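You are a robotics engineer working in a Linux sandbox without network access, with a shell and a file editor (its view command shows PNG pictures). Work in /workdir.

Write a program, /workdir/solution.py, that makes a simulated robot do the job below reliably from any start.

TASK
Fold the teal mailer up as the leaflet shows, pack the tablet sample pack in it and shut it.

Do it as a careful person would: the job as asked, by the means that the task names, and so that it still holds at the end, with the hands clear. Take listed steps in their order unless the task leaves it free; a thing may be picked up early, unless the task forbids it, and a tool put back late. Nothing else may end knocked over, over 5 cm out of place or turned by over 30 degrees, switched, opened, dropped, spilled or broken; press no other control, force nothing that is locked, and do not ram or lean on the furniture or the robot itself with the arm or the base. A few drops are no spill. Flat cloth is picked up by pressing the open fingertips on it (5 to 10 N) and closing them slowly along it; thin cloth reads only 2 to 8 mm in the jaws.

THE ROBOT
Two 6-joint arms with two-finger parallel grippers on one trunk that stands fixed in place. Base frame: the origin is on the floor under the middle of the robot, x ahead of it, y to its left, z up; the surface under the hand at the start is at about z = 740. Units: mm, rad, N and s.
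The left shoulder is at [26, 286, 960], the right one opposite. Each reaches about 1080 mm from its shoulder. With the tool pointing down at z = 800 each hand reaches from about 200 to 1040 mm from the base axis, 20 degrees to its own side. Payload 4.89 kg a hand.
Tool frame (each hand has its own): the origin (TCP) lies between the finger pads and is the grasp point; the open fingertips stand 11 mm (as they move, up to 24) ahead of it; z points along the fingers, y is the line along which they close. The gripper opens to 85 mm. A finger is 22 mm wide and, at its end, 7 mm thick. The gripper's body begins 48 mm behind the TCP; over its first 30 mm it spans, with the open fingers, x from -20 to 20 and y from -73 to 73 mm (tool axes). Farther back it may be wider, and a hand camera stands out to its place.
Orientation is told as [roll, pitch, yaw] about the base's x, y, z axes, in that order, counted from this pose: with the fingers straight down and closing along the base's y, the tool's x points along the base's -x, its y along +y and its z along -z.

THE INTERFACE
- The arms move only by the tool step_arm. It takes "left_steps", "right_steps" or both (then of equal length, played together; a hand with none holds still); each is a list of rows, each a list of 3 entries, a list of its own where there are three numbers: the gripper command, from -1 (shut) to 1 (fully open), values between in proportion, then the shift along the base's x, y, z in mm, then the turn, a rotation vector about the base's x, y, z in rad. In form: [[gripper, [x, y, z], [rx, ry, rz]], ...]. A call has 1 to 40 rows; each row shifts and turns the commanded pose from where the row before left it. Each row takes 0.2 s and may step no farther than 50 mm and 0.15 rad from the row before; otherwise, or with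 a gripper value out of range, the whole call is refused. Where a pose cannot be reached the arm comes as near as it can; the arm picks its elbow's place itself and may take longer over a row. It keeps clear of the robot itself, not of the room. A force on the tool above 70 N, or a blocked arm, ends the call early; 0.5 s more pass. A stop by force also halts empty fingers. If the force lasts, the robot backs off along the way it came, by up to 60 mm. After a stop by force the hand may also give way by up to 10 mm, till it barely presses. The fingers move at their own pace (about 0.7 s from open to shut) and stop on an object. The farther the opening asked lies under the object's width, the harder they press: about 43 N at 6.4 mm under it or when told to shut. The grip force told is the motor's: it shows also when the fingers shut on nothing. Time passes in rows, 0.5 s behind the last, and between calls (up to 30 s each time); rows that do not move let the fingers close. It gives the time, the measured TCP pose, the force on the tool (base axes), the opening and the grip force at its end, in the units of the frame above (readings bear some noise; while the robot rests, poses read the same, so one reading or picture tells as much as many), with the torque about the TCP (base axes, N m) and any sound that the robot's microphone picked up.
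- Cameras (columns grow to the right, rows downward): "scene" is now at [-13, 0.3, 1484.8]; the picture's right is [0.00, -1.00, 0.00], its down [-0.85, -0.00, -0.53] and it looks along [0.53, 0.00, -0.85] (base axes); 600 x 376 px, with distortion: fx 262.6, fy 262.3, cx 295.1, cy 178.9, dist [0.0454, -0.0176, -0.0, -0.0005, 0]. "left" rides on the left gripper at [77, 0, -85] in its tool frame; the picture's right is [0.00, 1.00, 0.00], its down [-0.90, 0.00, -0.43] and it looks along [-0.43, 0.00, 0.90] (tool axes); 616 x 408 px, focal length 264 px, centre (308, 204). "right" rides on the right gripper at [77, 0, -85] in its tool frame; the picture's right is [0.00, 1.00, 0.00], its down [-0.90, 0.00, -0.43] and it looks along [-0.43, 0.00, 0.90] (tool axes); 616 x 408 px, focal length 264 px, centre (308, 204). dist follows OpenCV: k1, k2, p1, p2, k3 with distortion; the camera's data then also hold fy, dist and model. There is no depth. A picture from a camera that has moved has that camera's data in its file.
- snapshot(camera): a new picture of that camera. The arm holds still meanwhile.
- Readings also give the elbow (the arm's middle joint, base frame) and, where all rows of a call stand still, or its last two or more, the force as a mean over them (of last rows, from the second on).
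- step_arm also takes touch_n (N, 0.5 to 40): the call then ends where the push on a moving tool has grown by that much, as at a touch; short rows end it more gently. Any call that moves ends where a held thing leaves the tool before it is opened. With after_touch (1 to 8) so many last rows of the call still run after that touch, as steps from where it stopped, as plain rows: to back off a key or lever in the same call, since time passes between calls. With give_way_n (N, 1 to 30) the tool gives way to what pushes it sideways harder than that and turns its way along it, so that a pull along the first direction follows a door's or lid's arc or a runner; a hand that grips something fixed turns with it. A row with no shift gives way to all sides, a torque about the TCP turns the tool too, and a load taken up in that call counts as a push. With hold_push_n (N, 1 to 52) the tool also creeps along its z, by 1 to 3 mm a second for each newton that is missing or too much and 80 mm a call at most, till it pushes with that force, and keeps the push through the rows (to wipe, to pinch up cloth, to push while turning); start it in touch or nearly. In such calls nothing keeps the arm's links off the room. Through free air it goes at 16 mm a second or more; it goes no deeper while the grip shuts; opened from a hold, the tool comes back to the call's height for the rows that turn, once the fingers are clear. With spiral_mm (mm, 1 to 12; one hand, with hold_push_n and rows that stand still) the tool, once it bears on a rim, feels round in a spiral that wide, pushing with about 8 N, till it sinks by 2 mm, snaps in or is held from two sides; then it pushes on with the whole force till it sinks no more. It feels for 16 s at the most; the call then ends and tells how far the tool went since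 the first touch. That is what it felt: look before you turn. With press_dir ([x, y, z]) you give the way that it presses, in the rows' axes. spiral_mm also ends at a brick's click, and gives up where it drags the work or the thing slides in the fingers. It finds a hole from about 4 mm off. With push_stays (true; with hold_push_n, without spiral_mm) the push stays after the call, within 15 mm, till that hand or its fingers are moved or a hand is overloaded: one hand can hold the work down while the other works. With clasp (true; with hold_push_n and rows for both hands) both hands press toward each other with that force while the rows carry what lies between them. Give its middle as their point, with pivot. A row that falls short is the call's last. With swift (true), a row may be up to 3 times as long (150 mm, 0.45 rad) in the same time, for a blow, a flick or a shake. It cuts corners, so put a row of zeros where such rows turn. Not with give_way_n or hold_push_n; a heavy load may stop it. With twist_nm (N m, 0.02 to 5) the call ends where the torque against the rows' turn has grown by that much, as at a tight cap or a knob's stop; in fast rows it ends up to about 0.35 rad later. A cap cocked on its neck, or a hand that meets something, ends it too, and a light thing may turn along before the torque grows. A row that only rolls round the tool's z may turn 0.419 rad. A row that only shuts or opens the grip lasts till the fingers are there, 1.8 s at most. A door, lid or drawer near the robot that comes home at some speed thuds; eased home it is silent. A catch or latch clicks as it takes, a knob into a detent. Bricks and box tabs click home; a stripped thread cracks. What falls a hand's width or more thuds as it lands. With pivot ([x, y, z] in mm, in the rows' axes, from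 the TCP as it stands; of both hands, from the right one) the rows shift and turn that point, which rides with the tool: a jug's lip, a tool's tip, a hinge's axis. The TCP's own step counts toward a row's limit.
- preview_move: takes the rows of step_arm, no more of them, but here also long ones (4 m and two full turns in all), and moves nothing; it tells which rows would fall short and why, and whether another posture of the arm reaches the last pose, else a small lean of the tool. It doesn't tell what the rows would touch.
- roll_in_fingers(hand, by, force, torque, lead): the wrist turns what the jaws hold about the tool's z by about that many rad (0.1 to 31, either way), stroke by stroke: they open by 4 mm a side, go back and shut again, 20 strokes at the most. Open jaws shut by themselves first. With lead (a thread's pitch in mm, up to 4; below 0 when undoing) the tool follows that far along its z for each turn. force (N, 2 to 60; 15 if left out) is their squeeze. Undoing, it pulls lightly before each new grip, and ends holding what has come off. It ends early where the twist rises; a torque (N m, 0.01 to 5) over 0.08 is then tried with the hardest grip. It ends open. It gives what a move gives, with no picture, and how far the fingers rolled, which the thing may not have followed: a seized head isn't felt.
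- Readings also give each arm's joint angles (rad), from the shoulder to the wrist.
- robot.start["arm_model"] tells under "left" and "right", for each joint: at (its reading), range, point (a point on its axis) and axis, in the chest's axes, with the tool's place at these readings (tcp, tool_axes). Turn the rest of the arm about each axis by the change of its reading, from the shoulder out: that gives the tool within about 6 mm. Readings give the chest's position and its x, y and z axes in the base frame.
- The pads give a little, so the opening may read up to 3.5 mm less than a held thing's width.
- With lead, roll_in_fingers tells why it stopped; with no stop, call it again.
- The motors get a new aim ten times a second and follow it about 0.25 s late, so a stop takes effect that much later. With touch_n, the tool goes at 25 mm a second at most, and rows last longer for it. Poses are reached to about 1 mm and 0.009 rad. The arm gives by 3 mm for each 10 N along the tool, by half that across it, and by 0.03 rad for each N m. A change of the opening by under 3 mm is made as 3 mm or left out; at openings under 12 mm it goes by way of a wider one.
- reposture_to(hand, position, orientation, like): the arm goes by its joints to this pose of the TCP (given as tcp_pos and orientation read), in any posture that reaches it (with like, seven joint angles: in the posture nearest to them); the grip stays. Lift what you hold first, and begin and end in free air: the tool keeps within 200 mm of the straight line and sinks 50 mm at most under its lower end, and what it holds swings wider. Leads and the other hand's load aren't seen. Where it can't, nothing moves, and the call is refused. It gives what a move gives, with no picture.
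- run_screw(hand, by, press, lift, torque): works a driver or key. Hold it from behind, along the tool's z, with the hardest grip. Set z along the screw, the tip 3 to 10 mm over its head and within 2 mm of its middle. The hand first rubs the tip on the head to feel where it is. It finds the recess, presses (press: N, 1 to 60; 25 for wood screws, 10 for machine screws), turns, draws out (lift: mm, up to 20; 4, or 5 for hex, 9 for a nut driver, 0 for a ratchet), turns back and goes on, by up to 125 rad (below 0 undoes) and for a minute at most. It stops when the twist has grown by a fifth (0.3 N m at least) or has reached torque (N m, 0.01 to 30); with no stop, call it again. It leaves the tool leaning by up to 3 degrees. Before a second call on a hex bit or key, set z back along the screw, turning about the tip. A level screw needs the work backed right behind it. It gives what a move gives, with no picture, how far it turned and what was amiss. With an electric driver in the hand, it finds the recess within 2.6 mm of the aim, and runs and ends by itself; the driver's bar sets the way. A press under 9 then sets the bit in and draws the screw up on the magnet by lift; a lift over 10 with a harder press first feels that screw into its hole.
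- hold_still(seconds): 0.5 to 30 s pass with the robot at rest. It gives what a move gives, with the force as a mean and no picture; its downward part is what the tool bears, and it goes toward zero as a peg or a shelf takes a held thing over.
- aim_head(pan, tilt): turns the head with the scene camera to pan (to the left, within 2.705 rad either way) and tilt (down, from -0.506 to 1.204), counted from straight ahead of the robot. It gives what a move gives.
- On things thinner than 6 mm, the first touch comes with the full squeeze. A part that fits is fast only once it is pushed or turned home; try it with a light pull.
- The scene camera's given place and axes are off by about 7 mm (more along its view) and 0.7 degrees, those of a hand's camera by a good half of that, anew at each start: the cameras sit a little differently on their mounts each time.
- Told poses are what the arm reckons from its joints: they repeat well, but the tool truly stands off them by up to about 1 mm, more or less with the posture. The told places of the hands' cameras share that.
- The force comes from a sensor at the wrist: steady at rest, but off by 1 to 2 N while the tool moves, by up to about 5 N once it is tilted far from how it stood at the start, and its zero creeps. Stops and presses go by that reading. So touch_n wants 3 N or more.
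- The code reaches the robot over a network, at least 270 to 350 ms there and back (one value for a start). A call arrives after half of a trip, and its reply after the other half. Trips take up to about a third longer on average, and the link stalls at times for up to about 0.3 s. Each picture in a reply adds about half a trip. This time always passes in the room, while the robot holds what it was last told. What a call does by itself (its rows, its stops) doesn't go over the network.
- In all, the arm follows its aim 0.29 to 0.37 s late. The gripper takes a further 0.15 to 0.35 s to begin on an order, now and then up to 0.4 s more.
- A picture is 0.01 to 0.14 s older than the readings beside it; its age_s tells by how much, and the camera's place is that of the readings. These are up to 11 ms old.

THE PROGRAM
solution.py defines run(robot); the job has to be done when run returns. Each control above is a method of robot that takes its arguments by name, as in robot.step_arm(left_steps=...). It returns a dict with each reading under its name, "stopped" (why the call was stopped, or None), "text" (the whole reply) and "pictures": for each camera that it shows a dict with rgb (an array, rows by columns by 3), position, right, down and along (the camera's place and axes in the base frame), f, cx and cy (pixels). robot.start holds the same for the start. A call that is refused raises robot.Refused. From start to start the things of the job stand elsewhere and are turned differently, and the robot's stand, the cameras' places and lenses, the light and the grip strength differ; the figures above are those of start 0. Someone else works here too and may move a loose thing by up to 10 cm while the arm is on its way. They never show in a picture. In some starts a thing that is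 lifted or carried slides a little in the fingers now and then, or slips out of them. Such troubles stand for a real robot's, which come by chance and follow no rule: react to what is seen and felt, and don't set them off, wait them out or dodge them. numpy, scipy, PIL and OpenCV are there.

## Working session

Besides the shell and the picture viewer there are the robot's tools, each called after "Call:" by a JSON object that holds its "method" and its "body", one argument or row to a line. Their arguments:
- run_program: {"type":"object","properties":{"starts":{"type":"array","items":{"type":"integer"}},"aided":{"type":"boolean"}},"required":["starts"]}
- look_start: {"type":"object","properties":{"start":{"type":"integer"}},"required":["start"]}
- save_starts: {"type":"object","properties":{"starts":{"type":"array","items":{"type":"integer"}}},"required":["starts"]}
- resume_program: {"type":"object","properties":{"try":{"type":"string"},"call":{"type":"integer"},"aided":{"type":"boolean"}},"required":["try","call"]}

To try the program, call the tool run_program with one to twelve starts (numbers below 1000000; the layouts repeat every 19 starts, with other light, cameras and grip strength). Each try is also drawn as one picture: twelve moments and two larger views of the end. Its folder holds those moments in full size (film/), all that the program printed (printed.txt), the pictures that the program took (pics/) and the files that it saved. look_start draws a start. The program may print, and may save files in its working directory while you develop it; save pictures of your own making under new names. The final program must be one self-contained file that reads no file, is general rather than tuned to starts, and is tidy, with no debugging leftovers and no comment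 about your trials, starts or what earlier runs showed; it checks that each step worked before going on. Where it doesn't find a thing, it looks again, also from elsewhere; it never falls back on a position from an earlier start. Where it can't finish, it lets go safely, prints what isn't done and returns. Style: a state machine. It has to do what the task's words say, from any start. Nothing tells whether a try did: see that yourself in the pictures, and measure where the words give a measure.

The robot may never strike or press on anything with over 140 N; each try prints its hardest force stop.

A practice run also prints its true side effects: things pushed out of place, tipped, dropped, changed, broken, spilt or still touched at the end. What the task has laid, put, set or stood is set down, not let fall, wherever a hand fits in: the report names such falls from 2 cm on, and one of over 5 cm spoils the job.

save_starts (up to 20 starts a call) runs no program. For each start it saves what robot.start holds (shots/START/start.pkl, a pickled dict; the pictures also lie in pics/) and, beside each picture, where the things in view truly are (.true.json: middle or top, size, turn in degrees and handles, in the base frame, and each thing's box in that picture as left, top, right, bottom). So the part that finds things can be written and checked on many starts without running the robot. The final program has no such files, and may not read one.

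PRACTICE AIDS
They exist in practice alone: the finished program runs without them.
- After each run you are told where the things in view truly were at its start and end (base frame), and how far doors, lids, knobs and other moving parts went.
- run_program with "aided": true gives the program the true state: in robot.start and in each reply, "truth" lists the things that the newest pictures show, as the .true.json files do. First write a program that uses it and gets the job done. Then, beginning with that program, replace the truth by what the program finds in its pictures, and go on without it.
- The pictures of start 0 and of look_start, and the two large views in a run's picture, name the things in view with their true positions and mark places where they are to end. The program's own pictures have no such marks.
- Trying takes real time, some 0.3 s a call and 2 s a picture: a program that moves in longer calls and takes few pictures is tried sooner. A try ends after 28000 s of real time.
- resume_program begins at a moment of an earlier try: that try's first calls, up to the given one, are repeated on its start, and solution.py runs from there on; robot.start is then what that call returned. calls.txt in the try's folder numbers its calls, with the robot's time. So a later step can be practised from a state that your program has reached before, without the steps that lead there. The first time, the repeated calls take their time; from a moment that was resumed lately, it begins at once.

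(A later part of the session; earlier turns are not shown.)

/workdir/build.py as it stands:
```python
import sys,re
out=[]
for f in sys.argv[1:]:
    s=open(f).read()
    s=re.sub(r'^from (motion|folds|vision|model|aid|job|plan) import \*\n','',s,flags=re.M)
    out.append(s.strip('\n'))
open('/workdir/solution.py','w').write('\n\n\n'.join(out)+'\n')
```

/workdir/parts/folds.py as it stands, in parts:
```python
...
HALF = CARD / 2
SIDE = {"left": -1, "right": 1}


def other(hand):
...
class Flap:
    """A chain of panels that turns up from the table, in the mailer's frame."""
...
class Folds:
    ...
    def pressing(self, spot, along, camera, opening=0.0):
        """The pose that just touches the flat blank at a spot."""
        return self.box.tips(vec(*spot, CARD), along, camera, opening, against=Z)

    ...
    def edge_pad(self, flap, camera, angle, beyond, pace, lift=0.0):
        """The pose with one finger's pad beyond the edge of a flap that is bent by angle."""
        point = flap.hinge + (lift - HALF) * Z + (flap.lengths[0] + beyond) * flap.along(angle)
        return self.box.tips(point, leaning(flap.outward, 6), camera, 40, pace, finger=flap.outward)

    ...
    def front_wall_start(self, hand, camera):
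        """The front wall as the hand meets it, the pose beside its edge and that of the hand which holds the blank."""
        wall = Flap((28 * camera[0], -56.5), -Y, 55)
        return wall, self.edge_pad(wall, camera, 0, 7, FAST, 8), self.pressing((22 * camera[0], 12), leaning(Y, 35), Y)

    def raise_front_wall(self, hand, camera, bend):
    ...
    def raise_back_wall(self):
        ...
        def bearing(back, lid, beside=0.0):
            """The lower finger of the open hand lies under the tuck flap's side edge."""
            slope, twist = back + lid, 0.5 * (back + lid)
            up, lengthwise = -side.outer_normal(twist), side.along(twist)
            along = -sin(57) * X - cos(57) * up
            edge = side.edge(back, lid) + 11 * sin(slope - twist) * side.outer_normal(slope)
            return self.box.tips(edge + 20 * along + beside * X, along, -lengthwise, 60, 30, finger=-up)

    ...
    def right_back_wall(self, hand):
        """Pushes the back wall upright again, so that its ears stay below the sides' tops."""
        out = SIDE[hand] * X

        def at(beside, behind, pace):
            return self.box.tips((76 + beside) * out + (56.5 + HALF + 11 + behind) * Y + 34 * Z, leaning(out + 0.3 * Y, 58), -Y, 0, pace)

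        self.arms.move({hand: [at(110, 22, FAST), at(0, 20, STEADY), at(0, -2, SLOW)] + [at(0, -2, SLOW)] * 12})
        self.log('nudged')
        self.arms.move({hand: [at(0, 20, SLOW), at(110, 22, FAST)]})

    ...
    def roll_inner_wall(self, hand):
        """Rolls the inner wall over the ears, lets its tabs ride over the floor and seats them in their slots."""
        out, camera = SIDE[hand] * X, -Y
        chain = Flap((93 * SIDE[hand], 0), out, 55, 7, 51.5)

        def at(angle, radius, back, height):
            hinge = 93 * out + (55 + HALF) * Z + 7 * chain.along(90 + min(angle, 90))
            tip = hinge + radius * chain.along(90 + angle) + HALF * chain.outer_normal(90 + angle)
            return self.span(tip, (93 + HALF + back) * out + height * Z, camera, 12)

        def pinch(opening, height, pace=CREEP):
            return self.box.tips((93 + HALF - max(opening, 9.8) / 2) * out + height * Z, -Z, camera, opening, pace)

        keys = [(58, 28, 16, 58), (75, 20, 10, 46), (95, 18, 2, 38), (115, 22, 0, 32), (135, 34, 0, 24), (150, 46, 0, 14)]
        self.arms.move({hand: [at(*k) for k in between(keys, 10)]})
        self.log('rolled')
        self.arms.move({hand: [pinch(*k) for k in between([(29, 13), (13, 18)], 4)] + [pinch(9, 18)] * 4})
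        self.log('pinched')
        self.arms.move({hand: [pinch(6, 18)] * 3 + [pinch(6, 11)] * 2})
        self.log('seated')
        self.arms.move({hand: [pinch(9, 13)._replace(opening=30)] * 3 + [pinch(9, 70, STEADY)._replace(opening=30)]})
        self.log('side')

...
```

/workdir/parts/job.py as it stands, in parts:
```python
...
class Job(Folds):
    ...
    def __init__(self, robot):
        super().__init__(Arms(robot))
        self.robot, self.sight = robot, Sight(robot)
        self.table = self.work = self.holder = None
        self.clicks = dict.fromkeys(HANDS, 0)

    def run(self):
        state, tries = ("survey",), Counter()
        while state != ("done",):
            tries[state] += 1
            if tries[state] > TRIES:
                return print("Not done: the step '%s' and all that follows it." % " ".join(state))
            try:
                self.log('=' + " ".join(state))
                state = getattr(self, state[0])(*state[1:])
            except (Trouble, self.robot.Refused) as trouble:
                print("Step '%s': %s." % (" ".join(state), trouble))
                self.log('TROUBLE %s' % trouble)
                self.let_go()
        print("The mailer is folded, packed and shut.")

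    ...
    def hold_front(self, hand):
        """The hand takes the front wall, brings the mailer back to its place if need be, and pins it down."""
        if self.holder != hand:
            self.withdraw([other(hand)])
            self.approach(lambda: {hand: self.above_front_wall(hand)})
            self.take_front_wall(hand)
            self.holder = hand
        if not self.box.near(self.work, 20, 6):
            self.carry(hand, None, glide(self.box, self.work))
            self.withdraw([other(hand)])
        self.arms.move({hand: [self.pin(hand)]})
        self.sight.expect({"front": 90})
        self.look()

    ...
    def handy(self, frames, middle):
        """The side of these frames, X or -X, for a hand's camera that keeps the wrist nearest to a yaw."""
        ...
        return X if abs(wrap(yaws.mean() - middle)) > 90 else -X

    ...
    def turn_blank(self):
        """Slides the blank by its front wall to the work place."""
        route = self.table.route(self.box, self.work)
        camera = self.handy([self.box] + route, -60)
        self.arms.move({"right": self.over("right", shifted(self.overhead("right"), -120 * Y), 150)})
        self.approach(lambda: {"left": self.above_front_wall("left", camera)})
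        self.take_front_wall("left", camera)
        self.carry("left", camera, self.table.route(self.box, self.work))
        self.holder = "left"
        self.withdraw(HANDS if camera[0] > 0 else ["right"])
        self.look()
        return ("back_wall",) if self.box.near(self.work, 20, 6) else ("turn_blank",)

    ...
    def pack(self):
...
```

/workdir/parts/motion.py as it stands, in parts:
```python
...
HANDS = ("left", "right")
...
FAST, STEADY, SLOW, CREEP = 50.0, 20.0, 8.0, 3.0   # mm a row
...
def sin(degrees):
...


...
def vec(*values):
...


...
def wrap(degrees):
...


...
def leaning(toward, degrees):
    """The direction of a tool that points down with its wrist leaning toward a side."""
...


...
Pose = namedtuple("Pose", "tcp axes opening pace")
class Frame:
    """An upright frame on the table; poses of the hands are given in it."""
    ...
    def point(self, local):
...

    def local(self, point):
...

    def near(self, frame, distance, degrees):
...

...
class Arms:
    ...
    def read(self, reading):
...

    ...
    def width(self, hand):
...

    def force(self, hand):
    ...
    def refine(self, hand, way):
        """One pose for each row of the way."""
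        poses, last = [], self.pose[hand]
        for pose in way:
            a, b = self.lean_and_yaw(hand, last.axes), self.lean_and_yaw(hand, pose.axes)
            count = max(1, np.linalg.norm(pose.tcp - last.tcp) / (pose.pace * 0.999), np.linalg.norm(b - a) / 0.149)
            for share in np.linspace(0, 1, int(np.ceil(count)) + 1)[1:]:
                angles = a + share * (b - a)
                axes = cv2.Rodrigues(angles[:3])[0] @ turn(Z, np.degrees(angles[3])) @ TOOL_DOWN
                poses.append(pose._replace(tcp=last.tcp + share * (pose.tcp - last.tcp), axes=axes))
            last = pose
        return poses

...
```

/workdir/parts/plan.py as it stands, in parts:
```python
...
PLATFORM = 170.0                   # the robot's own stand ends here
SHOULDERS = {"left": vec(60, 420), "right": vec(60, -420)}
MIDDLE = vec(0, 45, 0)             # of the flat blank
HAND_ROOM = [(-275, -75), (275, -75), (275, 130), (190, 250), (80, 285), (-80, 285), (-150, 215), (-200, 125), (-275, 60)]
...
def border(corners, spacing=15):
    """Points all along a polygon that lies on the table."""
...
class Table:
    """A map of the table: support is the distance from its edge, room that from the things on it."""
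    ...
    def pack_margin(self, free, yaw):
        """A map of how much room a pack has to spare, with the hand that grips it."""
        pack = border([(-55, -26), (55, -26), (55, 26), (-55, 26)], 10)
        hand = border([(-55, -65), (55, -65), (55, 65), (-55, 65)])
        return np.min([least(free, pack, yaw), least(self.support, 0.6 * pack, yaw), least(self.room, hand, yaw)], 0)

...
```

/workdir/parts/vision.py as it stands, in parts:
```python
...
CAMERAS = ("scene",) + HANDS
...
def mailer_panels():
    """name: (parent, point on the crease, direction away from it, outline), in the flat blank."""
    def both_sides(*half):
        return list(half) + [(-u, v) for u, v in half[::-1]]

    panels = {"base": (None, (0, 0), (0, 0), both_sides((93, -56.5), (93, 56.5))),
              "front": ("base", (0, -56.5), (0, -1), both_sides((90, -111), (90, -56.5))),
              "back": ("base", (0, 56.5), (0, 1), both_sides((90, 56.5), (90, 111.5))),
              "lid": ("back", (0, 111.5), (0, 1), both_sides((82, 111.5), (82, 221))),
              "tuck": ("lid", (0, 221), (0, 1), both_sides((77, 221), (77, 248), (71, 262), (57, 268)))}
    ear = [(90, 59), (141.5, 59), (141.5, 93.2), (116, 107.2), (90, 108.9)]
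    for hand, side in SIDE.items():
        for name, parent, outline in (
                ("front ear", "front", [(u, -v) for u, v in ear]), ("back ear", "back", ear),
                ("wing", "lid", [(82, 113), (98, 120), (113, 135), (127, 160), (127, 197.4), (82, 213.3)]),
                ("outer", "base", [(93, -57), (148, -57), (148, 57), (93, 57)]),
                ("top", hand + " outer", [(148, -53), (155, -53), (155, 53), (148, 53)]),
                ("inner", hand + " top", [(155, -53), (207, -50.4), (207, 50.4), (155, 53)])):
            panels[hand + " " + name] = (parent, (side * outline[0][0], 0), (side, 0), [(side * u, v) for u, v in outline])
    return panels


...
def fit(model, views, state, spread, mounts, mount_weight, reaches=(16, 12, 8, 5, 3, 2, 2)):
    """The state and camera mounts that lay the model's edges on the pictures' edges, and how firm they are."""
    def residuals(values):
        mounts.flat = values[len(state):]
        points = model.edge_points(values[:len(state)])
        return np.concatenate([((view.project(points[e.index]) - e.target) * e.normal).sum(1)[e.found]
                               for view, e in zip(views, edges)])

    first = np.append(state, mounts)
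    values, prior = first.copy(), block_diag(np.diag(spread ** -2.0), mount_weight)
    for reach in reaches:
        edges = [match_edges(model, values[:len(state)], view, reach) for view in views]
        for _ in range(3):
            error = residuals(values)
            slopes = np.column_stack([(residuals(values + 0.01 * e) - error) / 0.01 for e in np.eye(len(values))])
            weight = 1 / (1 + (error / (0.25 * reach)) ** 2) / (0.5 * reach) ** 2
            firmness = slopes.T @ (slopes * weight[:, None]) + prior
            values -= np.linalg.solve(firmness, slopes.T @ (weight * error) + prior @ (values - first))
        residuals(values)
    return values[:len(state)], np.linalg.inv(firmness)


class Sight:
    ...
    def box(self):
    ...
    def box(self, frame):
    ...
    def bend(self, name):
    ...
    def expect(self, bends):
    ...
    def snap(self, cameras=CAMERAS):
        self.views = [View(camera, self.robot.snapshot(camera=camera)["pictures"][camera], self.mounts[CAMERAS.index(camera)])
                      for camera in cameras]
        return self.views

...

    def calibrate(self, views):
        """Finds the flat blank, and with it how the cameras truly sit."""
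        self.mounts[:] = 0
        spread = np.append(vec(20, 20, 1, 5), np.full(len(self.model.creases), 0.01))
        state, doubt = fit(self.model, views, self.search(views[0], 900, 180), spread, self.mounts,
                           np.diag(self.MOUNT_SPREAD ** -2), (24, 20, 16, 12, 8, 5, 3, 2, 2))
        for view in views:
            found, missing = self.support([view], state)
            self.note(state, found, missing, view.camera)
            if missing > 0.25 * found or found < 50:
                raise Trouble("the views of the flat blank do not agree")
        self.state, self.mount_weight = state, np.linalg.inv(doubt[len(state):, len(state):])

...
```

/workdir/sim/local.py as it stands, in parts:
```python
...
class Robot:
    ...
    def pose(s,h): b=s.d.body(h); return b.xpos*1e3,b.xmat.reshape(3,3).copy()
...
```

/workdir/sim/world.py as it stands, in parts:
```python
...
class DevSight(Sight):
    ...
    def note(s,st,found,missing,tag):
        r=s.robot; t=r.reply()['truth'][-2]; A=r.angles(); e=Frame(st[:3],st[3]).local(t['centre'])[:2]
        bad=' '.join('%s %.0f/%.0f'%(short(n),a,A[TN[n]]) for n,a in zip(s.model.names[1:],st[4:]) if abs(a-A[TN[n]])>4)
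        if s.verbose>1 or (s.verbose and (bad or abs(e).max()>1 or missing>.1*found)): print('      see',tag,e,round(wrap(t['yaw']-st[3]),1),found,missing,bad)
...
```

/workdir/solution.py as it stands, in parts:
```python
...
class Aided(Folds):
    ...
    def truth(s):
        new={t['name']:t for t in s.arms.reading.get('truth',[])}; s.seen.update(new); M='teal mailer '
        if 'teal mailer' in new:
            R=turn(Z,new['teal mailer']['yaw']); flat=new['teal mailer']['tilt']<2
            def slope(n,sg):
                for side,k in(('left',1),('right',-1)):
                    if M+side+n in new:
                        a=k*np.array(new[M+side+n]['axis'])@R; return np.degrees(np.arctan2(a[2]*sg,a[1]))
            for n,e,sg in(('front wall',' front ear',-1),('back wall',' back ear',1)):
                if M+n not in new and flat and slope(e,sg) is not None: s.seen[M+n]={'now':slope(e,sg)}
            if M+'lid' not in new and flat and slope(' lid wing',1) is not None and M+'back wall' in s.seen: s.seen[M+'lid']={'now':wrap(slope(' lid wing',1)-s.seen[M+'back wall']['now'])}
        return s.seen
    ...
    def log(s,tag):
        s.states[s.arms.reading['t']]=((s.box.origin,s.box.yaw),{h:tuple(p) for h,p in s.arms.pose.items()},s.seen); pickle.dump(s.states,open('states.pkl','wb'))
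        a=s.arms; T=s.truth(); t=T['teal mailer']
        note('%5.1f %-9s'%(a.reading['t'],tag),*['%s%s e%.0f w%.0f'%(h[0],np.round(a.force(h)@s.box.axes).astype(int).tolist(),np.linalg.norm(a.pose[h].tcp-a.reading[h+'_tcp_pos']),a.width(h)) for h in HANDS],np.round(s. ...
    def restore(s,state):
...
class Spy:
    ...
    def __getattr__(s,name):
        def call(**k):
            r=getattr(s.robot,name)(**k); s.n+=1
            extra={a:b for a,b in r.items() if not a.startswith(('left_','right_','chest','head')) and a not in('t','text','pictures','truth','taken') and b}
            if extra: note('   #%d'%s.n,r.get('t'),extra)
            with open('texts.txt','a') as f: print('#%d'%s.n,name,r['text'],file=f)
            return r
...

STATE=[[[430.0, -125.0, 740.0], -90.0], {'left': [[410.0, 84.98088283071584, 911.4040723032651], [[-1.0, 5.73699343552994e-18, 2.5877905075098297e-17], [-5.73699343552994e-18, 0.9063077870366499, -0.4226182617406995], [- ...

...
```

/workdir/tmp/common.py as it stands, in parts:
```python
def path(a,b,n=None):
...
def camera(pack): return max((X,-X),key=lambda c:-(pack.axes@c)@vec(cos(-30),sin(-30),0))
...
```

```bash
cd /workdir && cp parts/aid.py tmp/aid_old.py && cat > parts/aid.py <<'EOF'
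from job import *
import pickle,time,traceback
np.set_printoptions(precision=1,suppress=True,linewidth=200)
SH={'front':'F','back':'B','lid':'lid','tuck':'tuck'}
def short(n): return SH.get(n) or n[0].upper()+''.join(w[0] for w in n.split()[1:])
TN={'front':'front wall','back':'back wall','tuck':'tuck flap','lid':'lid'}
for h in HANDS:
    for a,b in(('front ear',)*2,('back ear',)*2,('wing','lid wing'),('outer','outer wall'),('top','wall top'),('inner','inner wall')): TN[h+' '+a]=h+' '+b
def note(*a):
    with open('log.txt','a') as f: print(*a,file=f)
class Spy:
    def __init__(s,robot): s.robot=robot; s.start=robot.start; s.Refused=robot.Refused; s.n=0; s.t=0; s.shots={}; s.T={t['name']:t for t in robot.start.get('truth',[])}
    def __getattr__(s,name):
        def call(**k):
            try: r=getattr(s.robot,name)(**k)
            finally: s.n+=1
            s.t=r.get('t',s.t); new={t['name']:t for t in r.get('truth',[])}
            if name=='snapshot': s.shots[k['camera']]=s.n; s.T.update(new)
            else: s.T=new
            extra={a:b for a,b in r.items() if not a.startswith(('left_','right_','chest','head')) and a not in('t','text','pictures','truth','taken') and b}
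            if extra: note('   #%d'%s.n,r.get('t'),str(extra)[:260])
            with open('texts.txt','a') as f: print('#%d'%s.n,name,r['text'][:1500],file=f)
            return r
        return call
    def angles(s): return {n:s.T['teal mailer '+v]['now'] for n,v in TN.items() if 'now' in s.T.get('teal mailer '+v,{})}
class DevSight(Sight):
    HELP=True
    def snap(s,cameras=CAMERAS):
        v=super().snap(cameras)
        for w in v: w.call=s.robot.shots[w.camera]
        return v
    def record(s,kind,views,**k):
        with open('looks.pkl','ab') as f: pickle.dump(dict(kind=kind,tag=s.tag,shots=[(v.camera,v.call) for v in views],state=s.state.copy(),fixed=list(s.fixed),mounts=s.mounts.copy(),weight=s.mount_weight,truth=dict(s.robot.T),**k),f)
    def calibrate(s,views):
        s.record('calibrate',views); super().calibrate(views)
    def note(s,st,found,missing,tag):
        t=s.robot.T.get('teal mailer'); A=s.robot.angles()
        if t:
            bad=' '.join('%s %.0f/%.0f'%(short(n),a,A[n]) for n,a in zip(s.model.names[1:],st[4:]) if n in A and abs(a-A[n])>4)
            note('      see',tag,Frame(st[:3],st[3]).local(t['centre'])[:2],round(wrap(t['yaw']-st[3]),1),found,missing,bad)
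        else: note('      see #%d'%s.robot.n,tag,st[:4],found,missing,' '.join('%s=%.0f'%(short(n),a) for n,a in zip(s.model.names[1:],st[4:]) if abs(a)>2))
    def look(s,cameras=CAMERAS,doubts=()):
        before=s.state.copy(); t0=time.process_time(); failed=None
        try: super().look(cameras,doubts)
        except Trouble as e: failed=e
        after,s.state=s.state,before; s.record('look',s.views,doubts=doubts,after=after.copy(),cpu=time.process_time()-t0); s.state=after
        t=s.robot.T.get('teal mailer')
        if t and s.HELP:
            if failed or not s.box.near(Frame((*t['centre'][:2],s.state[2]),t['yaw']),4,2.5):
                note('      HELPED pose',failed); s.state[[0,1,3]]=*t['centre'][:2],t['yaw']
            for n,a in s.robot.angles().items():
                if abs(a-s.bend(n))>(8 if any(n in d[0] for d in doubts) else 25): note('      HELPED',n); s.expect({n:a})
        elif failed: raise failed
    def locate_pack(s):
        ok=super().locate_pack(); t=s.robot.T.get('tablet sample pack'); s.record('pack',s.views)
        note('      pack',ok,round(float(s.score),2),*((s.pack.local(t['centre']),round(wrap(2*(t['yaw']-s.pack.yaw))/2,1)) if t and ok else (s.pack.origin,round(s.pack.yaw)) if ok else ()))
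        return ok
class Dev(Job):
    STOP=None
    def __init__(s,r): super().__init__(r); s.sight=DevSight(r); s.sight.tag=''
    def save(s,tag):
        g=s.sight; fr=lambda f: f and (f.origin,f.yaw)
        d=dict(state=tuple(tag[1:].split()),box=fr(s.box),work=fr(s.work),holder=s.holder,pose={h:tuple(p) for h,p in s.arms.pose.items()},table=s.table and vars(s.table),sight=dict(state=g.state,mounts=g.mounts,mount_weight=g.mount_weight,fixed=g.fixed),pack=fr(g.pack))
        pickle.dump(d,open('at%d.pkl'%s.robot.n,'wb'))
    def load(s,path,n):
        d=pickle.load(open(path,'rb')); fr=lambda f: f and Frame(*f); s.robot.n=n
        s.box,s.work,s.holder,s.sight.pack=fr(d['box']),fr(d['work']),d['holder'],fr(d['pack']); s.arms.pose={h:Pose(*p) for h,p in d['pose'].items()}
        s.table=Table.__new__(Table); vars(s.table).update(d['table']); vars(s.sight).update(d['sight']); s.look(); return d['state']
    def log(s,tag):
        a=s.arms; r=s.robot; t=r.T.get('teal mailer')
        if tag[0]=='=': s.sight.tag=tag; s.save(tag); tag+=' #%d'%r.n
        if not s.box: return note(tag)
        note('%5.1f %-9s'%(r.t,tag),*['%s%s w%.0f'%(h[0],str(np.round(a.force(h)@s.box.axes).astype(int).tolist()).replace(' ',''),a.width(h)) for h in HANDS],*([np.round(s.box.local(t['centre'])).astype(int),round(wrap(t['yaw']-s.box.yaw)),round(t['tilt'])] if t else []),' '.join('%s=%.0f'%(short(k),v) for k,v in r.angles().items() if abs(v)>1.5))
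        if s.STOP and tag.startswith(s.STOP) or r.t>s.LIMIT: raise KeyboardInterrupt
    LIMIT=900
RESUME=None
def run(robot):
    j=Dev(Spy(robot))
    try: j.run(*([j.load(*RESUME)] if RESUME else []))
    except KeyboardInterrupt: pass
    except Exception: note(traceback.format_exc()); raise
EOF
python - <<'EOF'
p='/workdir/parts/job.py'; s=open(p).read()
s=s.replace('''    def run(self):
        state, tries = ("survey",), Counter()
''','''    def run(self, state=("survey",)):
        tries = Counter()
''')
s=s.replace('''        self.clicks = dict.fromkeys(HANDS, 0)
''','')
open(p,'w').write(s)
EOF
cat > mk.sh <<'EOF'
#!/bin/bash
# mk.sh ['extra python lines']
cd /workdir; python build.py parts/motion.py parts/folds.py parts/vision.py parts/plan.py parts/job.py parts/aid.py; printf "%b\n" "$1" >> solution.py; python -c "import ast;ast.parse(open('solution.py').read())"
EOF
chmod +x mk.sh; ./mk.sh; sleep 420; cat tmp/m_a.txt tmp/m_b.txt | cut -c1-220
```

```text
#### layout 0
      see scene [-2.5  2.8] -0.2 242 2 
  9.2 work [ 415.  -100.   740.2] -90.0
  9.2 =park_pack
  9.2 margin -112 25 [605.  150.  740.2]
 24.0 =park_pack
 24.0 margin 25 25 [605.  150.  740.2]
 24.0 =front_wall
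 61.3 =park_pack
 61.3 margin 25 25 [605.  150.  740.2]
 61.3 =turn_blank
 73.7 =back_wall
sim 74 real 71 peak 35
#### layout 2
      see scene [10.9  8. ] -0.7 242 0 
  9.2 work [ 395.  -100.   739.6] -90.0
  9.2 =park_pack
  9.2 margin -119 25 [580.  150.  739.6]
 23.4 =park_pack
 23.4 margin 25 25 [580.  150.  739.6]
 23.4 =front_wall
 58.3 =park_pack
 58.3 margin 25 25 [580.  150.  739.6]
 58.3 =turn_blank
      see 2 [ 0.7 -0.3] 0.0 373 39 
 75.7 =back_wall
sim 76 real 70 peak 37
#### layout 4
      see scene [7.3 1. ] 0.5 243 2 
  9.2 work [ 365.  -140.   739.6] -85.0
  9.2 =park_pack
  9.2 margin -15 25 [315.  190.  739.6]
 23.6 =park_pack
 23.6 margin 26 26 [310.  190.  739.6]
 23.6 =front_wall
 57.3 =park_pack
 57.3 margin 26 26 [310.  190.  739.6]
 57.3 =turn_blank
      see 2 [0.4 0. ] -0.2 351 38 
 72.7 =back_wall
sim 73 real 58 peak 37
#### layout 6
      see scene [19.5 -4.9] -0.6 237 3 
  9.2 work [ 395.  -110.   740.1] -90.0
      before work [ 395.  -110.   740.1] -90.0   ! tuck flap | OBS leaflet 9.2; l lid wing | OBS leaflet 10.4
  9.2 =park_pack
  9.2 margin -14 25 [585.  135.  740.1]
      before picked   ! l lid wing | OBS leaflet 10.4; tuck flap | OBS leaflet 9.2
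 24.0 =park_pack
      before =park_pack   ! tuck flap | OBS leaflet 9.2; l lid wing | OBS leaflet 10.4
 24.0 margin 21 25 [585.  135.  740.1]
 24.0 =front_wall
      before table   ! l lid wing | OBS leaflet 10.4; tuck flap | OBS leaflet 9.2
      before edge   ! tuck flap | OBS leaflet 9.2; l lid wing | OBS leaflet 10.4
      before creased   ! tuck flap | OBS leaflet 8.6; l lid wing | OBS leaflet 10.0
      before let go   ! tuck flap | OBS leaflet 8.6; l lid wing | OBS leaflet 10.0
      before over   ! tuck flap | OBS leaflet 8.7; l lid wing | OBS leaflet 10.1; lid | OBS leaflet -28.1
      before held   ! tuck flap | OBS leaflet 8.6; l lid wing | OBS leaflet 9.8
      before front up   ! tuck flap | OBS leaflet 8.6; l lid wing | OBS leaflet 9.8
 61.3 =park_pack
      before =park_pack   ! l lid wing | OBS leaflet 10.0; tuck flap | OBS leaflet 8.8
 61.3 margin 21 25 [585.  135.  740.1]
 61.3 =turn_blank
      see 1 [ 0. -1.] -0.2 335 8 
      before gripped   ! tuck flap | OBS leaflet 7.4; l lid wing | OBS leaflet 8.9; lid | OBS leaflet -28.0
      before carried   ! l lid wing | OBS leaflet 17.6
 77.3 =back_wall
sim 77 real 69 peak 35
#### layout 8
      see scene [  5.3 -17.4] 0.5 243 0 
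  9.2 work [ 415.  -100.   739.7] -90.0
  9.2 =park_pack
  9.2 margin -98 25 [595.  150.  739.7]
 23.6 =park_pack
 23.6 margin 25 25 [595.  150.  739.7]
 23.6 =front_wall
 56.9 =park_pack
 56.9 margin 25 25 [595.  150.  739.7]
 56.9 =turn_blank
      see 2 [-0.1 -0.1] 0.1 288 37 
      before gripped   ! left joint6 margin 3.5
      before carried   ! left joint6 margin 0.7
 76.5 =back_wall
sim 77 real 70 peak 36
#### layout 10
      see scene [-7.7  6. ] -0.1 241 2 
  9.2 work [ 430.  -100.   740.5] -90.0
  9.2 =park_pack
  9.2 margin -106 25 [610.  150.  740.5]
 24.2 =park_pack
 24.2 margin 21 25 [610.  150.  740.5]
 24.2 =front_wall
      before table   ! right joint3 margin 2.1
      before edge   ! right joint3 margin 2.2
      before creased   ! right joint3 margin 4.0
      before let go   ! right joint3 margin 2.0
      before over   ! right UNREACHABLE -88.3; right joint3 margin 0.0
      before held   ! right joint3 margin 7.2
      before front up   ! right joint3 margin 0.0; right UNREACHABLE -7.0
      see 2 [-0.1 -0.1] 0.1 639 69 F 83/88
 62.7 =park_pack
      before =park_pack   ! right joint3 margin 7.0
 62.7 margin 21 25 [610.  150.  740.5]
 62.7 =turn_blank
      see 1 [-0.4 -0. ] -0.0 251 8 F 83/88
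      see 1 [ 0.1 -0.3] 0.0 364 34 F 83/89
 75.7 =back_wall
sim 76 real 58 peak 34
#### layout 12
      see scene [-2.9 -4.7] -0.1 243 0 
  9.2 work [450.  -35.  739.6] -90.0
  9.2 =park_pack
  9.2 margin 25 25 [735.  250.  739.6]
  9.2 =front_wall
 44.1 =park_pack
 44.1 margin 25 25 [735.  250.  739.6]
 44.1 =turn_blank
      see 1 [-1.  -1.5] -0.2 273 13 
 59.3 =back_wall
sim 59 real 43 peak 37
#### layout 14
      see scene [-9.1 -5.8] -0.4 243 0 
  9.0 work [ 375.  -140.   739.5] -90.0
  9.0 =park_pack
  9.0 margin -60 25 [400.  190.  739.5]
 22.8 =park_pack
 22.8 margin 25 25 [395.  190.  739.5]
 22.8 =front_wall
      before over   ! right joint3 margin 6.9
 57.7 =park_pack
 57.7 margin 25 25 [395.  190.  739.5]
 57.7 =turn_blank
 71.7 =back_wall
sim 72 real 60 peak 37
#### layout 16
      see scene [-0.8 -2.8] -0.3 243 0 
  9.2 work [ 415.  -115.   739.8] -90.0
  9.2 =park_pack
  9.2 margin -88 25 [515.  195.  739.8]
 23.0 =park_pack
 23.0 margin 20 25 [515.  200.  739.8]
 23.0 =front_wall
 60.1 =park_pack
 60.1 margin 25 25 [515.  195.  739.8]
 60.1 =turn_blank
      see 1 [-1.2 -1.1] 0.0 272 8 
 73.9 =back_wall
sim 74 real 59 peak 36
#### layout 1
      see scene [9.3 5.4] -0.3 242 1 
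  9.0 work [405.  -85.  739.7] -90.0
  9.0 =park_pack
  9.0 margin -45 25 [345.  240.  739.7]
 23.2 =park_pack
 23.2 margin 25 25 [345.  240.  739.7]
 23.2 =front_wall
 57.7 =park_pack
 57.7 margin 25 25 [345.  240.  739.7]
 57.7 =turn_blank
      see 1 [-0.7 -1.1] -0.0 310 8 
      see 2 [ 0.6 -0.2] 0.0 364 43 
 75.7 =back_wall
sim 76 real 67 peak 37
#### layout 3
      see scene [8.8 3.4] 0.0 236 3 
  9.0 work [605.  -60.  740.1] -45.0
      before work [605.  -60.  740.1] -45.0   ! tuck flap | OBS leaflet -3.1
  9.0 =park_pack
  9.0 margin -104 24 [610.  255.  740.1]
      before picked   ! tuck flap | OBS leaflet -3.1
 27.8 =park_pack
      before =park_pack   ! tuck flap | OBS leaflet -3.1; l camera | OBS leaflet -5.4; pack | OBS leaflet 14.3; l bracket | OBS leaflet 13.9
 27.8 margin 24 24 [610.  255.  740.1]
 27.8 =front_wall
      before table   ! tuck flap | OBS leaflet -3.1; pack | OBS leaflet 15.4
      before edge   ! tuck flap | OBS leaflet -3.1; pack | OBS leaflet 15.4
      before creased   ! tuck flap | OBS leaflet -3.1; pack | OBS leaflet 15.4
      before let go   ! tuck flap | OBS leaflet -3.1; pack | OBS leaflet 15.4
      before over   ! tuck flap | OBS leaflet -3.1; pack | OBS leaflet 15.4
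      before held   ! tuck flap | OBS leaflet -3.1; pack | OBS leaflet 15.4
      before front up   ! tuck flap | OBS leaflet -3.1; pack | OBS leaflet 15.4
 64.5 =park_pack
      before =park_pack   ! tuck flap | OBS leaflet -3.1; pack | OBS leaflet 15.4
 64.5 margin 24 24 [610.  255.  740.1]
 64.5 =turn_blank
      see 2 [-1.3 -0.9] -0.4 279 45 
      before gripped   ! tuck flap | OBS leaflet -3.1; pack | OBS leaflet 15.4
      before carried   ! tuck flap | OBS leaflet -3.1; pack | OBS leaflet 15.4
 76.5 =back_wall
      before =back_wall   ! tuck flap | OBS leaflet 11.4; pack | OBS leaflet 15.4
sim 77 real 75 peak 35
#### layout 5
      see scene [-1.6 -5.3] -0.4 244 3 
  9.2 work [ 415.  -100.   740.2] -90.0
  9.2 =park_pack
  9.2 margin -60 25 [595.  150.  740.2]
 23.2 =park_pack
 23.2 margin 25 25 [595.  150.  740.2]
 23.2 =front_wall
 55.9 =park_pack
 55.9 margin 18 25 [600.  150.  740.2]
 55.9 =turn_blank
      see 1 [-0. -1.] 0.0 314 7 
 76.8 =back_wall
sim 77 real 71 peak 35
#### layout 7
      see scene [-3.5 -0.9] 0.5 241 0 
  9.2 work [ 450.  -100.   740.6] -90.0
  9.2 =park_pack
  9.2 margin -60 25 [635.  150.  740.6]
 25.0 =park_pack
 25.0 margin 25 25 [635.  150.  740.6]
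 25.0 =front_wall
 63.1 =park_pack
 63.1 margin 25 25 [635.  150.  740.6]
 63.1 =turn_blank
 76.5 =back_wall
sim 77 real 70 peak 34
#### layout 9
      see scene [-4.9 -0.5] -0.2 242 1 
  9.0 work [ 385.  -105.   740.7] -90.0
      before work [ 385.  -105.   740.7] -90.0   ! tuck flap | OBS leaflet -0.4
  9.0 =park_pack
  9.0 margin -74 25 [530.  170.  740.7]
      before picked   ! tuck flap | OBS leaflet -0.4
 23.4 =park_pack
      before =park_pack   ! tuck flap | OBS leaflet -0.4
 28.3 margin 25 25 [530.  170.  740.7]
      before margin 25 25 [530.  170.  740.7]   ! tuck flap | OBS leaflet -0.4
 28.3 =front_wall
Traceback (most recent call last):
  File "/workdir/sim/world.py", line 75, in <module>
    try: j.run()
         ~~~~~^^
  File "/workdir/parts/job.py", line 25, in run
    except (Trouble, self.robot.Refused) as trouble:
                ^^^^^^^^^^^^^^^^^^^^^^^^^^^^^^^^^^^
  File "/workdir/parts/job.py", line 194, in front_wall
    self.raise_front_wall(hand, camera, bend)
    ^^^^^^^^^^^^^^^^^^^^
  File "/workdir/parts/job.py", line 41, in approach
    self.look(("scene", *moves))
    ^^^^^^^^^^^^^^^^^^^^^
  File "/workdir/parts/motion.py", line 160, in move
    self.read(self.robot.step_arm(**{hand + "_steps": self.rows(hand, poses[hand]) for hand in moving}))
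              ~~~~~~~~~~~~~~~~~~~^^^^^^^^^^^^^^^^^^^^^^^^^^^^^^^^^^^^^^^^^^^^^^^^^^^^^^^^^^^^^^^^^^^^^^
  File "/workdir/sim/local.py", line 191, in step_arm
    g,dp,rv=r[i]; assert abs(g)<=1 and np.linalg.norm(dp)<=50.001*(1+2*swift) and np.linalg.norm(rv)<=.15001*(1+2*swift),r[i]; s.g[h]=g
                         ^^^^^^^^^^^^^^^^^^^^^^^^^^^^^^^^^^^^^^^^^^^^^^^^^^^^^^^^^^^^^^^^^^^^^^^^^^^^^^^^^^^^^^^^^^^^^^^
AssertionError: [-0.05882352941176472, [-11.862944574839446, 13.656995577684597, -6.758282641778237], [-0.018991389296163366, -0.0758373767973792, 0.12861930139358518]]
```

```bash
cd /workdir && tail -n +92 tmp/m_a.txt | cut -c1-200 | tail -14; python - <<'EOF'
import json,sys,pickle; sys.path[:0]=['parts']
from job import *
for n in range(19):
    T={}
    for c in CAMERAS: T.update({t['name']:t for t in json.load(open(f'shots/{n}/pics/000_{c}.true.json'))['things']})
    m,k=T['teal mailer'],T['tablet sample pack']; b=Frame((*m['centre'][:2],740),m['yaw']); e=b.point((0,-140,0)); g=b.point((0,80,0))
    print(n,np.round(m['centre'][:2]),round(m['yaw']),'pack',np.round(k['centre'][:2]),round(k['yaw']),'edge dist L/R',*[round(np.linalg.norm(e[:2]-SHOULDERS[h])) for h in HANDS],'hold',*[round(np.linalg.norm(g[:2]-SHOULDERS[h])) for h in HANDS])
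st=pickle.load(open('shots/0/start.pkl','rb'))
for j in st['arm_model']['right']['joints'] if isinstance(st['arm_model']['right'],dict) and 'joints' in st['arm_model']['right'] else [st['arm_model']['right']]: print(j)
EOF
grep -n "joint\|UNREACH" sim/local.py | cut -c1-330
```

```text
#### layout 16
      see scene [-0.8 -2.8] -0.3 243 0 
  9.2 work [ 415.  -115.   739.8] -90.0
  9.2 =park_pack
  9.2 margin -88 25 [515.  195.  739.8]
 23.0 =park_pack
 23.0 margin 20 25 [515.  200.  739.8]
 23.0 =front_wall
 60.1 =park_pack
 60.1 margin 25 25 [515.  195.  739.8]
 60.1 =turn_blank
      see 1 [-1.2 -1.1] 0.0 272 8 
 73.9 =back_wall
sim 74 real 59 peak 36
0 [ 462. -131.] -58 pack [451. 106.] -131 edge dist L/R 686 356 hold 692 575
1 [445. -94.] 177 pack [346. 159.] 46 edge dist L/R 542 609 hold 705 453
2 [ 414. -125.] -172 pack [405.  59.] -151 edge dist L/R 526 548 hold 723 424
3 [ 708. -123.] -41 pack [656. 158.] -104 edge dist L/R 854 588 hold 851 786
4 [ 410. -225.] 20 pack [315. 179.] -128 edge dist L/R 873 403 hold 655 421
5 [ 475. -153.] 128 pack [423. 146.] -2 edge dist L/R 716 633 hold 715 414
6 [ 514. -219.] -126 pack [580. 124.] -137 edge dist L/R 653 443 hold 860 541
7 [ 457. -170.] -108 pack [594. 111.] 74 edge dist L/R 607 394 hold 776 524
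8 [ 422. -116.] 151 pack [385. 111.] 145 edge dist L/R 597 606 hold 687 399
9 [ 416. -155.] -73 pack [496. 113.] 18 edge dist L/R 655 316 hold 701 520
10 [ 399. -222.] -79 pack [402. 102.] 131 edge dist L/R 698 265 hold 753 469
11 [ 472. -124.] -54 pack [439. 252.] -119 edge dist L/R 694 367 hold 689 587
12 [592. -79.] -7 pack [735. 254.] 100 edge dist L/R 820 553 hold 685 686
13 [ 405. -184.] -149 pack [553.  48.] -144 edge dist L/R 556 449 hold 776 421
14 [ 411. -198.] -10 pack [400. 134.] 39 edge dist L/R 823 337 hold 651 473
15 [455. -92.] 156 pack [522.  81.] -174 edge dist L/R 593 642 hold 688 443
16 [ 500. -203.] -31 pack [427. 134.] -51 edge dist L/R 829 380 hold 734 560
17 [377.  -1.] 165 pack [447. 173.] 9 edge dist L/R 454 657 hold 580 452
18 [ 420. -144.] -125 pack [575.  94.] -133 edge dist L/R 542 433 hold 744 484
{'at': [-0.22759, 0.048, 0.0, 1.92702, 1.97379, 1.57062, -0.22759], 'range': [[-2.96706, 2.96706], [-1.65806, 1.95477], [0.0, 0.0], [0.03491, 2.86234], [-1.15192, 4.76475], [-2.96706, 2.96706], [-3.05433, 3.05433]], 'point': [[60.0, -420.0, 0.0], [91.1, -285.6, 0.0], [91.1, -285.6, 0.0], [81.4, -417.8, 424.5], [432.5, -499.1, 270.4], [461.2, -375.4, 270.4], [558.5, -397.9, 170.2]], 'axis': [[0.0, 0.0, 1.0], [0.2257, 0.9742, 0.0], [0.0, 0.0, 0.0], [0.2257, 0.9742, 0.0], [-0.2257, -0.9742, 0.0], [-0.9742, 0.2257, 0.0011], [-0.0011, 0.0004, -1.0]], 'slides': [False, False, False, False, False, False, False], 'tcp': [558.4, -397.9, 28.2], 'tool_axes': [[-1.0, 0.0001, 0.0011], [0.0001, 1.0, 0.0004], [-0.0011, 0.0004, -1.0]]}
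34:        s+=f'<joint name="{n}" axis="{ax[0]} {ax[1]} 0" damping="{1.5e-5*L}" armature="2e-5" frictionloss="{L/180*.006}"/>' if par else '<freejoint name="base"/>'
52:        for i,ax in enumerate(np.eye(3)): s+=f'<joint name="{h}{i}" type="slide" axis="{S(ax,1)}" stiffness="2700" damping="270"/>'
53:        s+=f'<joint name="{h}b" type="ball" stiffness="33" damping="3.3"/><body gravcomp="1"><geom name="{h} body" type="mesh" mesh="gbase" mass=".01" {G}/>'
57:            s+=f'''<body euler="0 0 {e}" pos="0 0 -.1385"><body gravcomp="1" pos="0 .0132 .0609"><joint name="{n}s" axis="1 0 0" range="0 .797" limited="true" solreflimit=".004 1" solimplimit=".99 .999 .001" {J}/><geom name="{n} link" type="mesh" mesh="spring" mass=".02" {G}/>
58:<body gravcomp="1" pos="0 .055 .0375"><joint name="{n}f" axis="1 0 0" pos="0 -.018 .0065" {J}/><geom name="{n} follower" type="mesh" mesh="foll" mass=".02" pos="0 0 0" {G}/>
61:<body gravcomp="1" pos="0 .0306 .0549"><joint name="{n}d" axis="1 0 0" {J}/><geom name="{n} driver" type="mesh" mesh="driv" mass=".01" {G}/>
62:<body gravcomp="1" pos="0 .0315 -.0041"><joint name="{n}c" axis="1 0 0" {J}/><geom name="{n} coupler" type="mesh" mesh="coup" mass=".01" {G}/></body></body></body>'''
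64:            EQ+=[f'<joint joint1="{n}f" joint2="{n}s" polycoef="0 -1 0 0 0" {E}/>',f'<joint joint1="{n}d" joint2="{n}s" {E}/>',f'<joint joint1="{n}c" joint2="{n}s" polycoef="0 0 0 0 0" {E}/>']
65:        EQ.append(f'<joint joint1="{h}as" joint2="{h}bs" {E}/>')
66:        ACT.append(f'<position name="{h}" joint="{h}as" kp="80" kv="2" forcerange="-4.8 4.8"/>')
69:    B.append('<body name="pack"><freejoint name="pack"/><geom name="pack" type="box" size=".055 .026 .014" mass=".11" friction=".4" contype="8" conaffinity="15" rgba=".2 .3 .9 1"/></body>')
100:        s.names=[n for n in PAN if n!='base']; s.j=np.array([m.joint(n).id for n in s.names]); s.qa=m.jnt_qposadr[s.j]
103:        d.joint('base').qpos=[c[0]/1e3,c[1]/1e3,.7414,*qz(yaw)]; d.joint('pack').qpos=[pack[0]/1e3,pack[1]/1e3,.754,*qz(pack[2])]
107:            a=m.joint(h+'0').qposadr[0]; d.qpos[a:a+7]=m.qpos_spring[a:a+7]
110:        a=s.m.joint(h+'0').qposadr[0]; s.m.qpos_spring[a:a+3]=p/1e3; q=np.zeros(4); mujoco.mju_mat2Quat(q,R.ravel()); s.m.qpos_spring[a+3:a+7]=q
113:        a=s.m.joint(h+'0').dofadr[0]; return s.d.qfrc_constraint[a:a+3].copy()
142:            if e>1: s.note(h+' UNREACHABLE',-e)
145:                if g<8: s.note(f'{h} joint{i} margin',g)
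212:            p,R=s.pose(h); q=d.joint(h+'as').qpos[0]
213:            r.update({h+'_tcp_pos':p,h+'_orientation':Rot.from_matrix(R@R0.T).as_euler('xyz'),h+'_contact_force':s.force(h),h+'_gripper_width':round(2*(5.7+57.49*np.sin(np.arcsin(37/57.49)-q)),1),h+'_joint angles':s.q[h].tolist()})
```

```bash
cd /workdir && python - <<'EOF'
p='parts/motion.py'; s=open(p).read()
s=s.replace('''            count = max(1, np.linalg.norm(pose.tcp - last.tcp) / (pose.pace * 0.999), np.linalg.norm(b - a) / 0.149)
''','''            lean, yaw = np.linalg.norm(b[:2] - a[:2]), abs(b[3] - a[3])
            tilt = max(np.linalg.norm(a[:2]), np.linalg.norm(b[:2]))
            swing = np.sqrt(lean ** 2 + yaw ** 2 + 2 * lean * yaw * np.sin(tilt / 2))
            count = max(1, np.linalg.norm(pose.tcp - last.tcp) / (pose.pace * 0.999), swing / 0.149)
''')
open(p,'w').write(s)
p='parts/folds.py'; s=open(p).read()
s=s.replace('''        wall = Flap((28 * camera[0], -56.5), -Y, 55)
        return wall, self.edge_pad(wall, camera, 0, 7, FAST, 8), self.pressing((22 * camera[0], 12), leaning(Y, 35), Y)
''','''        spot = max(vec(28, -28, 62, -62) * camera[0],
                   key=lambda u: min(370, np.linalg.norm(self.box.point((u, -111, 0))[:2] - SHOULDERS[hand])))
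        wall = Flap((spot, -56.5), -Y, 55)
        return wall, self.edge_pad(wall, camera, 0, 7, FAST, 8), self.pressing((0.8 * spot, 12), leaning(Y, 35), Y)
''')
s=s.replace('''SIDE = {"left": -1, "right": 1}
''','''SIDE = {"left": -1, "right": 1}
SHOULDERS = {"left": vec(60, 420), "right": vec(60, -420)}
''')
open(p,'w').write(s)
p='parts/plan.py'; s=open(p).read()
s=s.replace('''SHOULDERS = {"left": vec(60, 420), "right": vec(60, -420)}
''','')
s=s.replace('hand = border([(-55, -65), (55, -65), (55, 65), (-55, 65)])','hand = border([(-90, -30), (-30, -65), (30, -65), (90, -30), (90, 30), (30, 65), (-30, 65), (-90, 30)])')
open(p,'w').write(s)
p='parts/job.py'; s=open(p).read()
s=s.replace('self.handy([self.box] + route, -60)','self.handy([self.box] + route, -45)')
open(p,'w').write(s)
EOF
cat > sim/many.sh <<'EOF'
#!/bin/bash
# many.sh "listA" "listB" stop
cd /workdir/sim; export OMP_NUM_THREADS=1 OPENBLAS_NUM_THREADS=1
python world.py "$1" 0 "${@:3}" > ../tmp/m_a.txt 2>&1 & python world.py "$2" 0 "${@:3}" > ../tmp/m_b.txt 2>&1; wait
cat ../tmp/m_a.txt ../tmp/m_b.txt | grep -v "see \|=park_pack$\|=front_wall$\|=turn_blank$" | sed -E 's/(tuck flap|[lr] lid wing|lid) \| OBS leaflet [-0-9.]+;? ?//g' | grep -v '! *$' | cut -c1-200
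EOF
chmod +x sim/many.sh; sim/many.sh "[10,3,9,8]" "[11,13,15,17]" =back_wall
```

```text
#### layout 10
  9.4 work [ 430.  -100.   740.5] -90.0
  9.4 margin -106 25 [610.  150.  740.5]
 24.4 margin 20 25 [610.  150.  740.5]
      before over   ! right joint3 margin 1.5
      before front up   ! right joint3 margin 7.2
 63.3 margin 21 25 [610.  150.  740.5]
 76.3 =back_wall
sim 76 real 67 peak 34
#### layout 3
  9.2 work [605.  -60.  740.1] -45.0
  9.2 margin -104 16 [595.  265.  740.1]
      before =park_pack   ! l camera | OBS leaflet 12.5; pack | OBS leaflet 16.3
 26.8 margin 16 16 [595.  265.  740.1]
 63.7 margin 15 15 [595.  265.  740.1]
 75.9 =back_wall
sim 76 real 75 peak 35
#### layout 9
  9.2 work [ 385.  -105.   740.7] -90.0
  9.2 margin -74 25 [530.  170.  740.7]
 28.7 margin 25 25 [530.  170.  740.7]
 70.7 margin 25 25 [530.  170.  740.7]
 83.7 =back_wall
sim 84 real 72 peak 34
#### layout 8
  9.4 work [ 415.  -100.   739.7] -90.0
  9.4 margin -98 25 [595.  150.  739.7]
 24.0 margin 25 25 [595.  150.  739.7]
 57.7 margin 25 25 [595.  150.  739.7]
 77.4 =back_wall
sim 77 real 67 peak 36
#### layout 11
  9.2 work [450.  -30.  740.3] -90.0
  9.2 margin -55 25 [440.  295.  740.3]
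 24.2 margin 25 25 [445.  295.  740.3]
 61.9 margin 25 25 [445.  295.  740.3]
 74.9 =back_wall
sim 75 real 67 peak 35
#### layout 13
  9.4 work [ 405.  -100.   739.9] -90.0
  9.4 margin -108 25 [610.  125.  739.9]
 24.4 margin 25 25 [610.  125.  739.9]
 61.5 margin 25 25 [610.  125.  739.9]
 78.1 =back_wall
sim 78 real 74 peak 36
#### layout 15
  9.4 work [ 450.  -100.   739.6] -90.0
  9.4 margin -116 25 [640.  140.  739.6]
 23.4 margin 25 25 [640.  140.  739.6]
 57.1 margin 21 25 [640.  140.  739.6]
 76.6 =back_wall
sim 77 real 63 peak 37
#### layout 17
  9.4 work [ 365.  -140.   739.6] -85.0
      before work [ 365.  -140.   739.6] -85.0   ! r inner wall | OBS platform 4.5
  9.4 margin -55 25 [520.  210.  739.6]
      before picked   ! r inner wall | OBS platform 4.5
      before =park_pack   ! r inner wall | OBS platform 4.5
 22.8 margin 25 25 [520.  210.  739.6]
      before table   ! r inner wall | OBS platform 4.5
      before edge   ! r inner wall | OBS platform 4.4
      before creased   ! r inner wall | OBS platform 4.3
      before let go   ! r inner wall | OBS platform 4.4
      before over   ! r inner wall | OBS platform 4.4
      before held   ! r inner wall | OBS platform 4.5
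      before front up   ! r inner wall | OBS platform 4.5
      before =park_pack   ! r inner wall | OBS platform 4.6
 56.9 margin 22 25 [525.  210.  739.6]
      before gripped   ! r inner wall | OBS platform 4.3
      before carried   ! r inner wall | OBS platform 16.2
 76.4 =back_wall
sim 76 real 62 peak 37
```

```bash
cd /workdir && sim/many.sh "[0]" "[4]" | tail -n +1 | head -90
```

```text
#### layout 0
  9.4 work [ 415.  -100.   740.2] -90.0
  9.4 margin -112 25 [605.  150.  740.2]
 24.2 margin 25 25 [605.  150.  740.2]
 61.9 margin 25 25 [605.  150.  740.2]
 74.3 =back_wall
      before hold   ! r driver | OBS leaflet 16.4; r coupler | OBS leaflet 17.3; r L4 | OBS leaflet 18.5
122.1 =ears right
      before ear   ! right joint3 margin 2.9
153.0 =ears left
188.6 =straighten
      before nudged   ! l driver | pack 1.7
201.4 =side left
      before rolled   ! l L4 | tuck flap 17.4
      before pinched   ! l L4 | tuck flap 9.3
      before seated   ! l L4 | tuck flap 10.5
      before side   ! l L4 | tuck flap 17.7
230.5 =side right
      before rolled   ! r L4 | tuck flap 17.1
      before pinched   ! r L4 | tuck flap 9.0
      before seated   ! r L4 | tuck flap 8.9
      before side   ! r L4 | tuck flap 16.2
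272.4 =pack    
305.8 =pack    
305.8 inside [-1.  2.  3.]
305.8 =wing left
329.3 =wing right
357.5 =tuck    
381.7 =shut    
The mailer is folded, packed and shut.
sim 408 real 263 peak 41
#### layout 4
  9.4 work [ 365.  -140.   739.6] -85.0
  9.4 margin -15 25 [315.  190.  739.6]
 23.8 margin 26 26 [310.  190.  739.6]
 57.9 margin 30 30 [310.  190.  739.6]
 73.3 =back_wall
      before hold   ! r driver | OBS leaflet -20.4; r coupler | OBS leaflet -20.5; r body | OBS leaflet -9.3; r L4 | OBS leaflet -15.7; r camera | OBS leaflet 9.9; r bracket | OBS leaflet 12.3; r foll
      before over   ! r body | OBS leaflet 0.4; r camera | OBS leaflet 19.3; r driver | OBS leaflet -11.4; r coupler | OBS leaflet -10.7; r L4 | OBS leaflet -4.8
      before back up   ! r L3 | OBS leaflet 11.7; r L4 | OBS leaflet 4.6
121.1 =ears right
      before =ears right   ! r L3 | OBS leaflet -4.0; r L4 | OBS leaflet -8.8; r body | OBS leaflet 18.6
      before ear   ! right joint3 margin 2.7
152.0 =ears left
      before ear   ! left joint3 margin 2.9; l camera | OBS platform 13.4
187.6 =straighten
200.4 =side left
      before tilted   ! left joint3 margin 5.7; l driver | pack 0.5; l coupler | pack -0.2
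      before under   ! l driver | pack 0.5; l coupler | pack -0.2
      before outer up   ! l driver | pack 0.5; l coupler | pack -0.2
      before rolled   ! l L4 | tuck flap 16.8
      before pinched   ! l L4 | tuck flap 8.7
      before seated   ! l L4 | tuck flap 8.7
      before side   ! l L4 | tuck flap 16.8
229.5 =side right
      before tilted   ! r body | OBS rig 2.0; r driver | OBS plate 10.6; r driver | OBS plugs 8.8; r coupler | OBS plate 10.0; r coupler | OBS plugs 10.6; r L4 | OBS rig 8.8
      before under   ! r driver | OBS plate 15.7; r coupler | OBS plate 16.8; r L4 | OBS rig 11.9
      before outer up   ! r driver | OBS plate 15.7; r coupler | OBS plate 16.8; r L4 | OBS rig 11.9
      before rolled   ! r L4 | tuck flap 17.0
      before pinched   ! r L4 | tuck flap 8.7
      before seated   ! r L4 | tuck flap 8.6
      before side   ! r L4 | tuck flap 15.7
271.4 =pack    
308.8 =pack    
308.8 inside [-0.  1.  3.]
308.8 =wing left
332.3 =wing right
360.5 =tuck    
384.7 =shut    
The mailer is folded, packed and shut.
sim 411 real 294 peak 42
```

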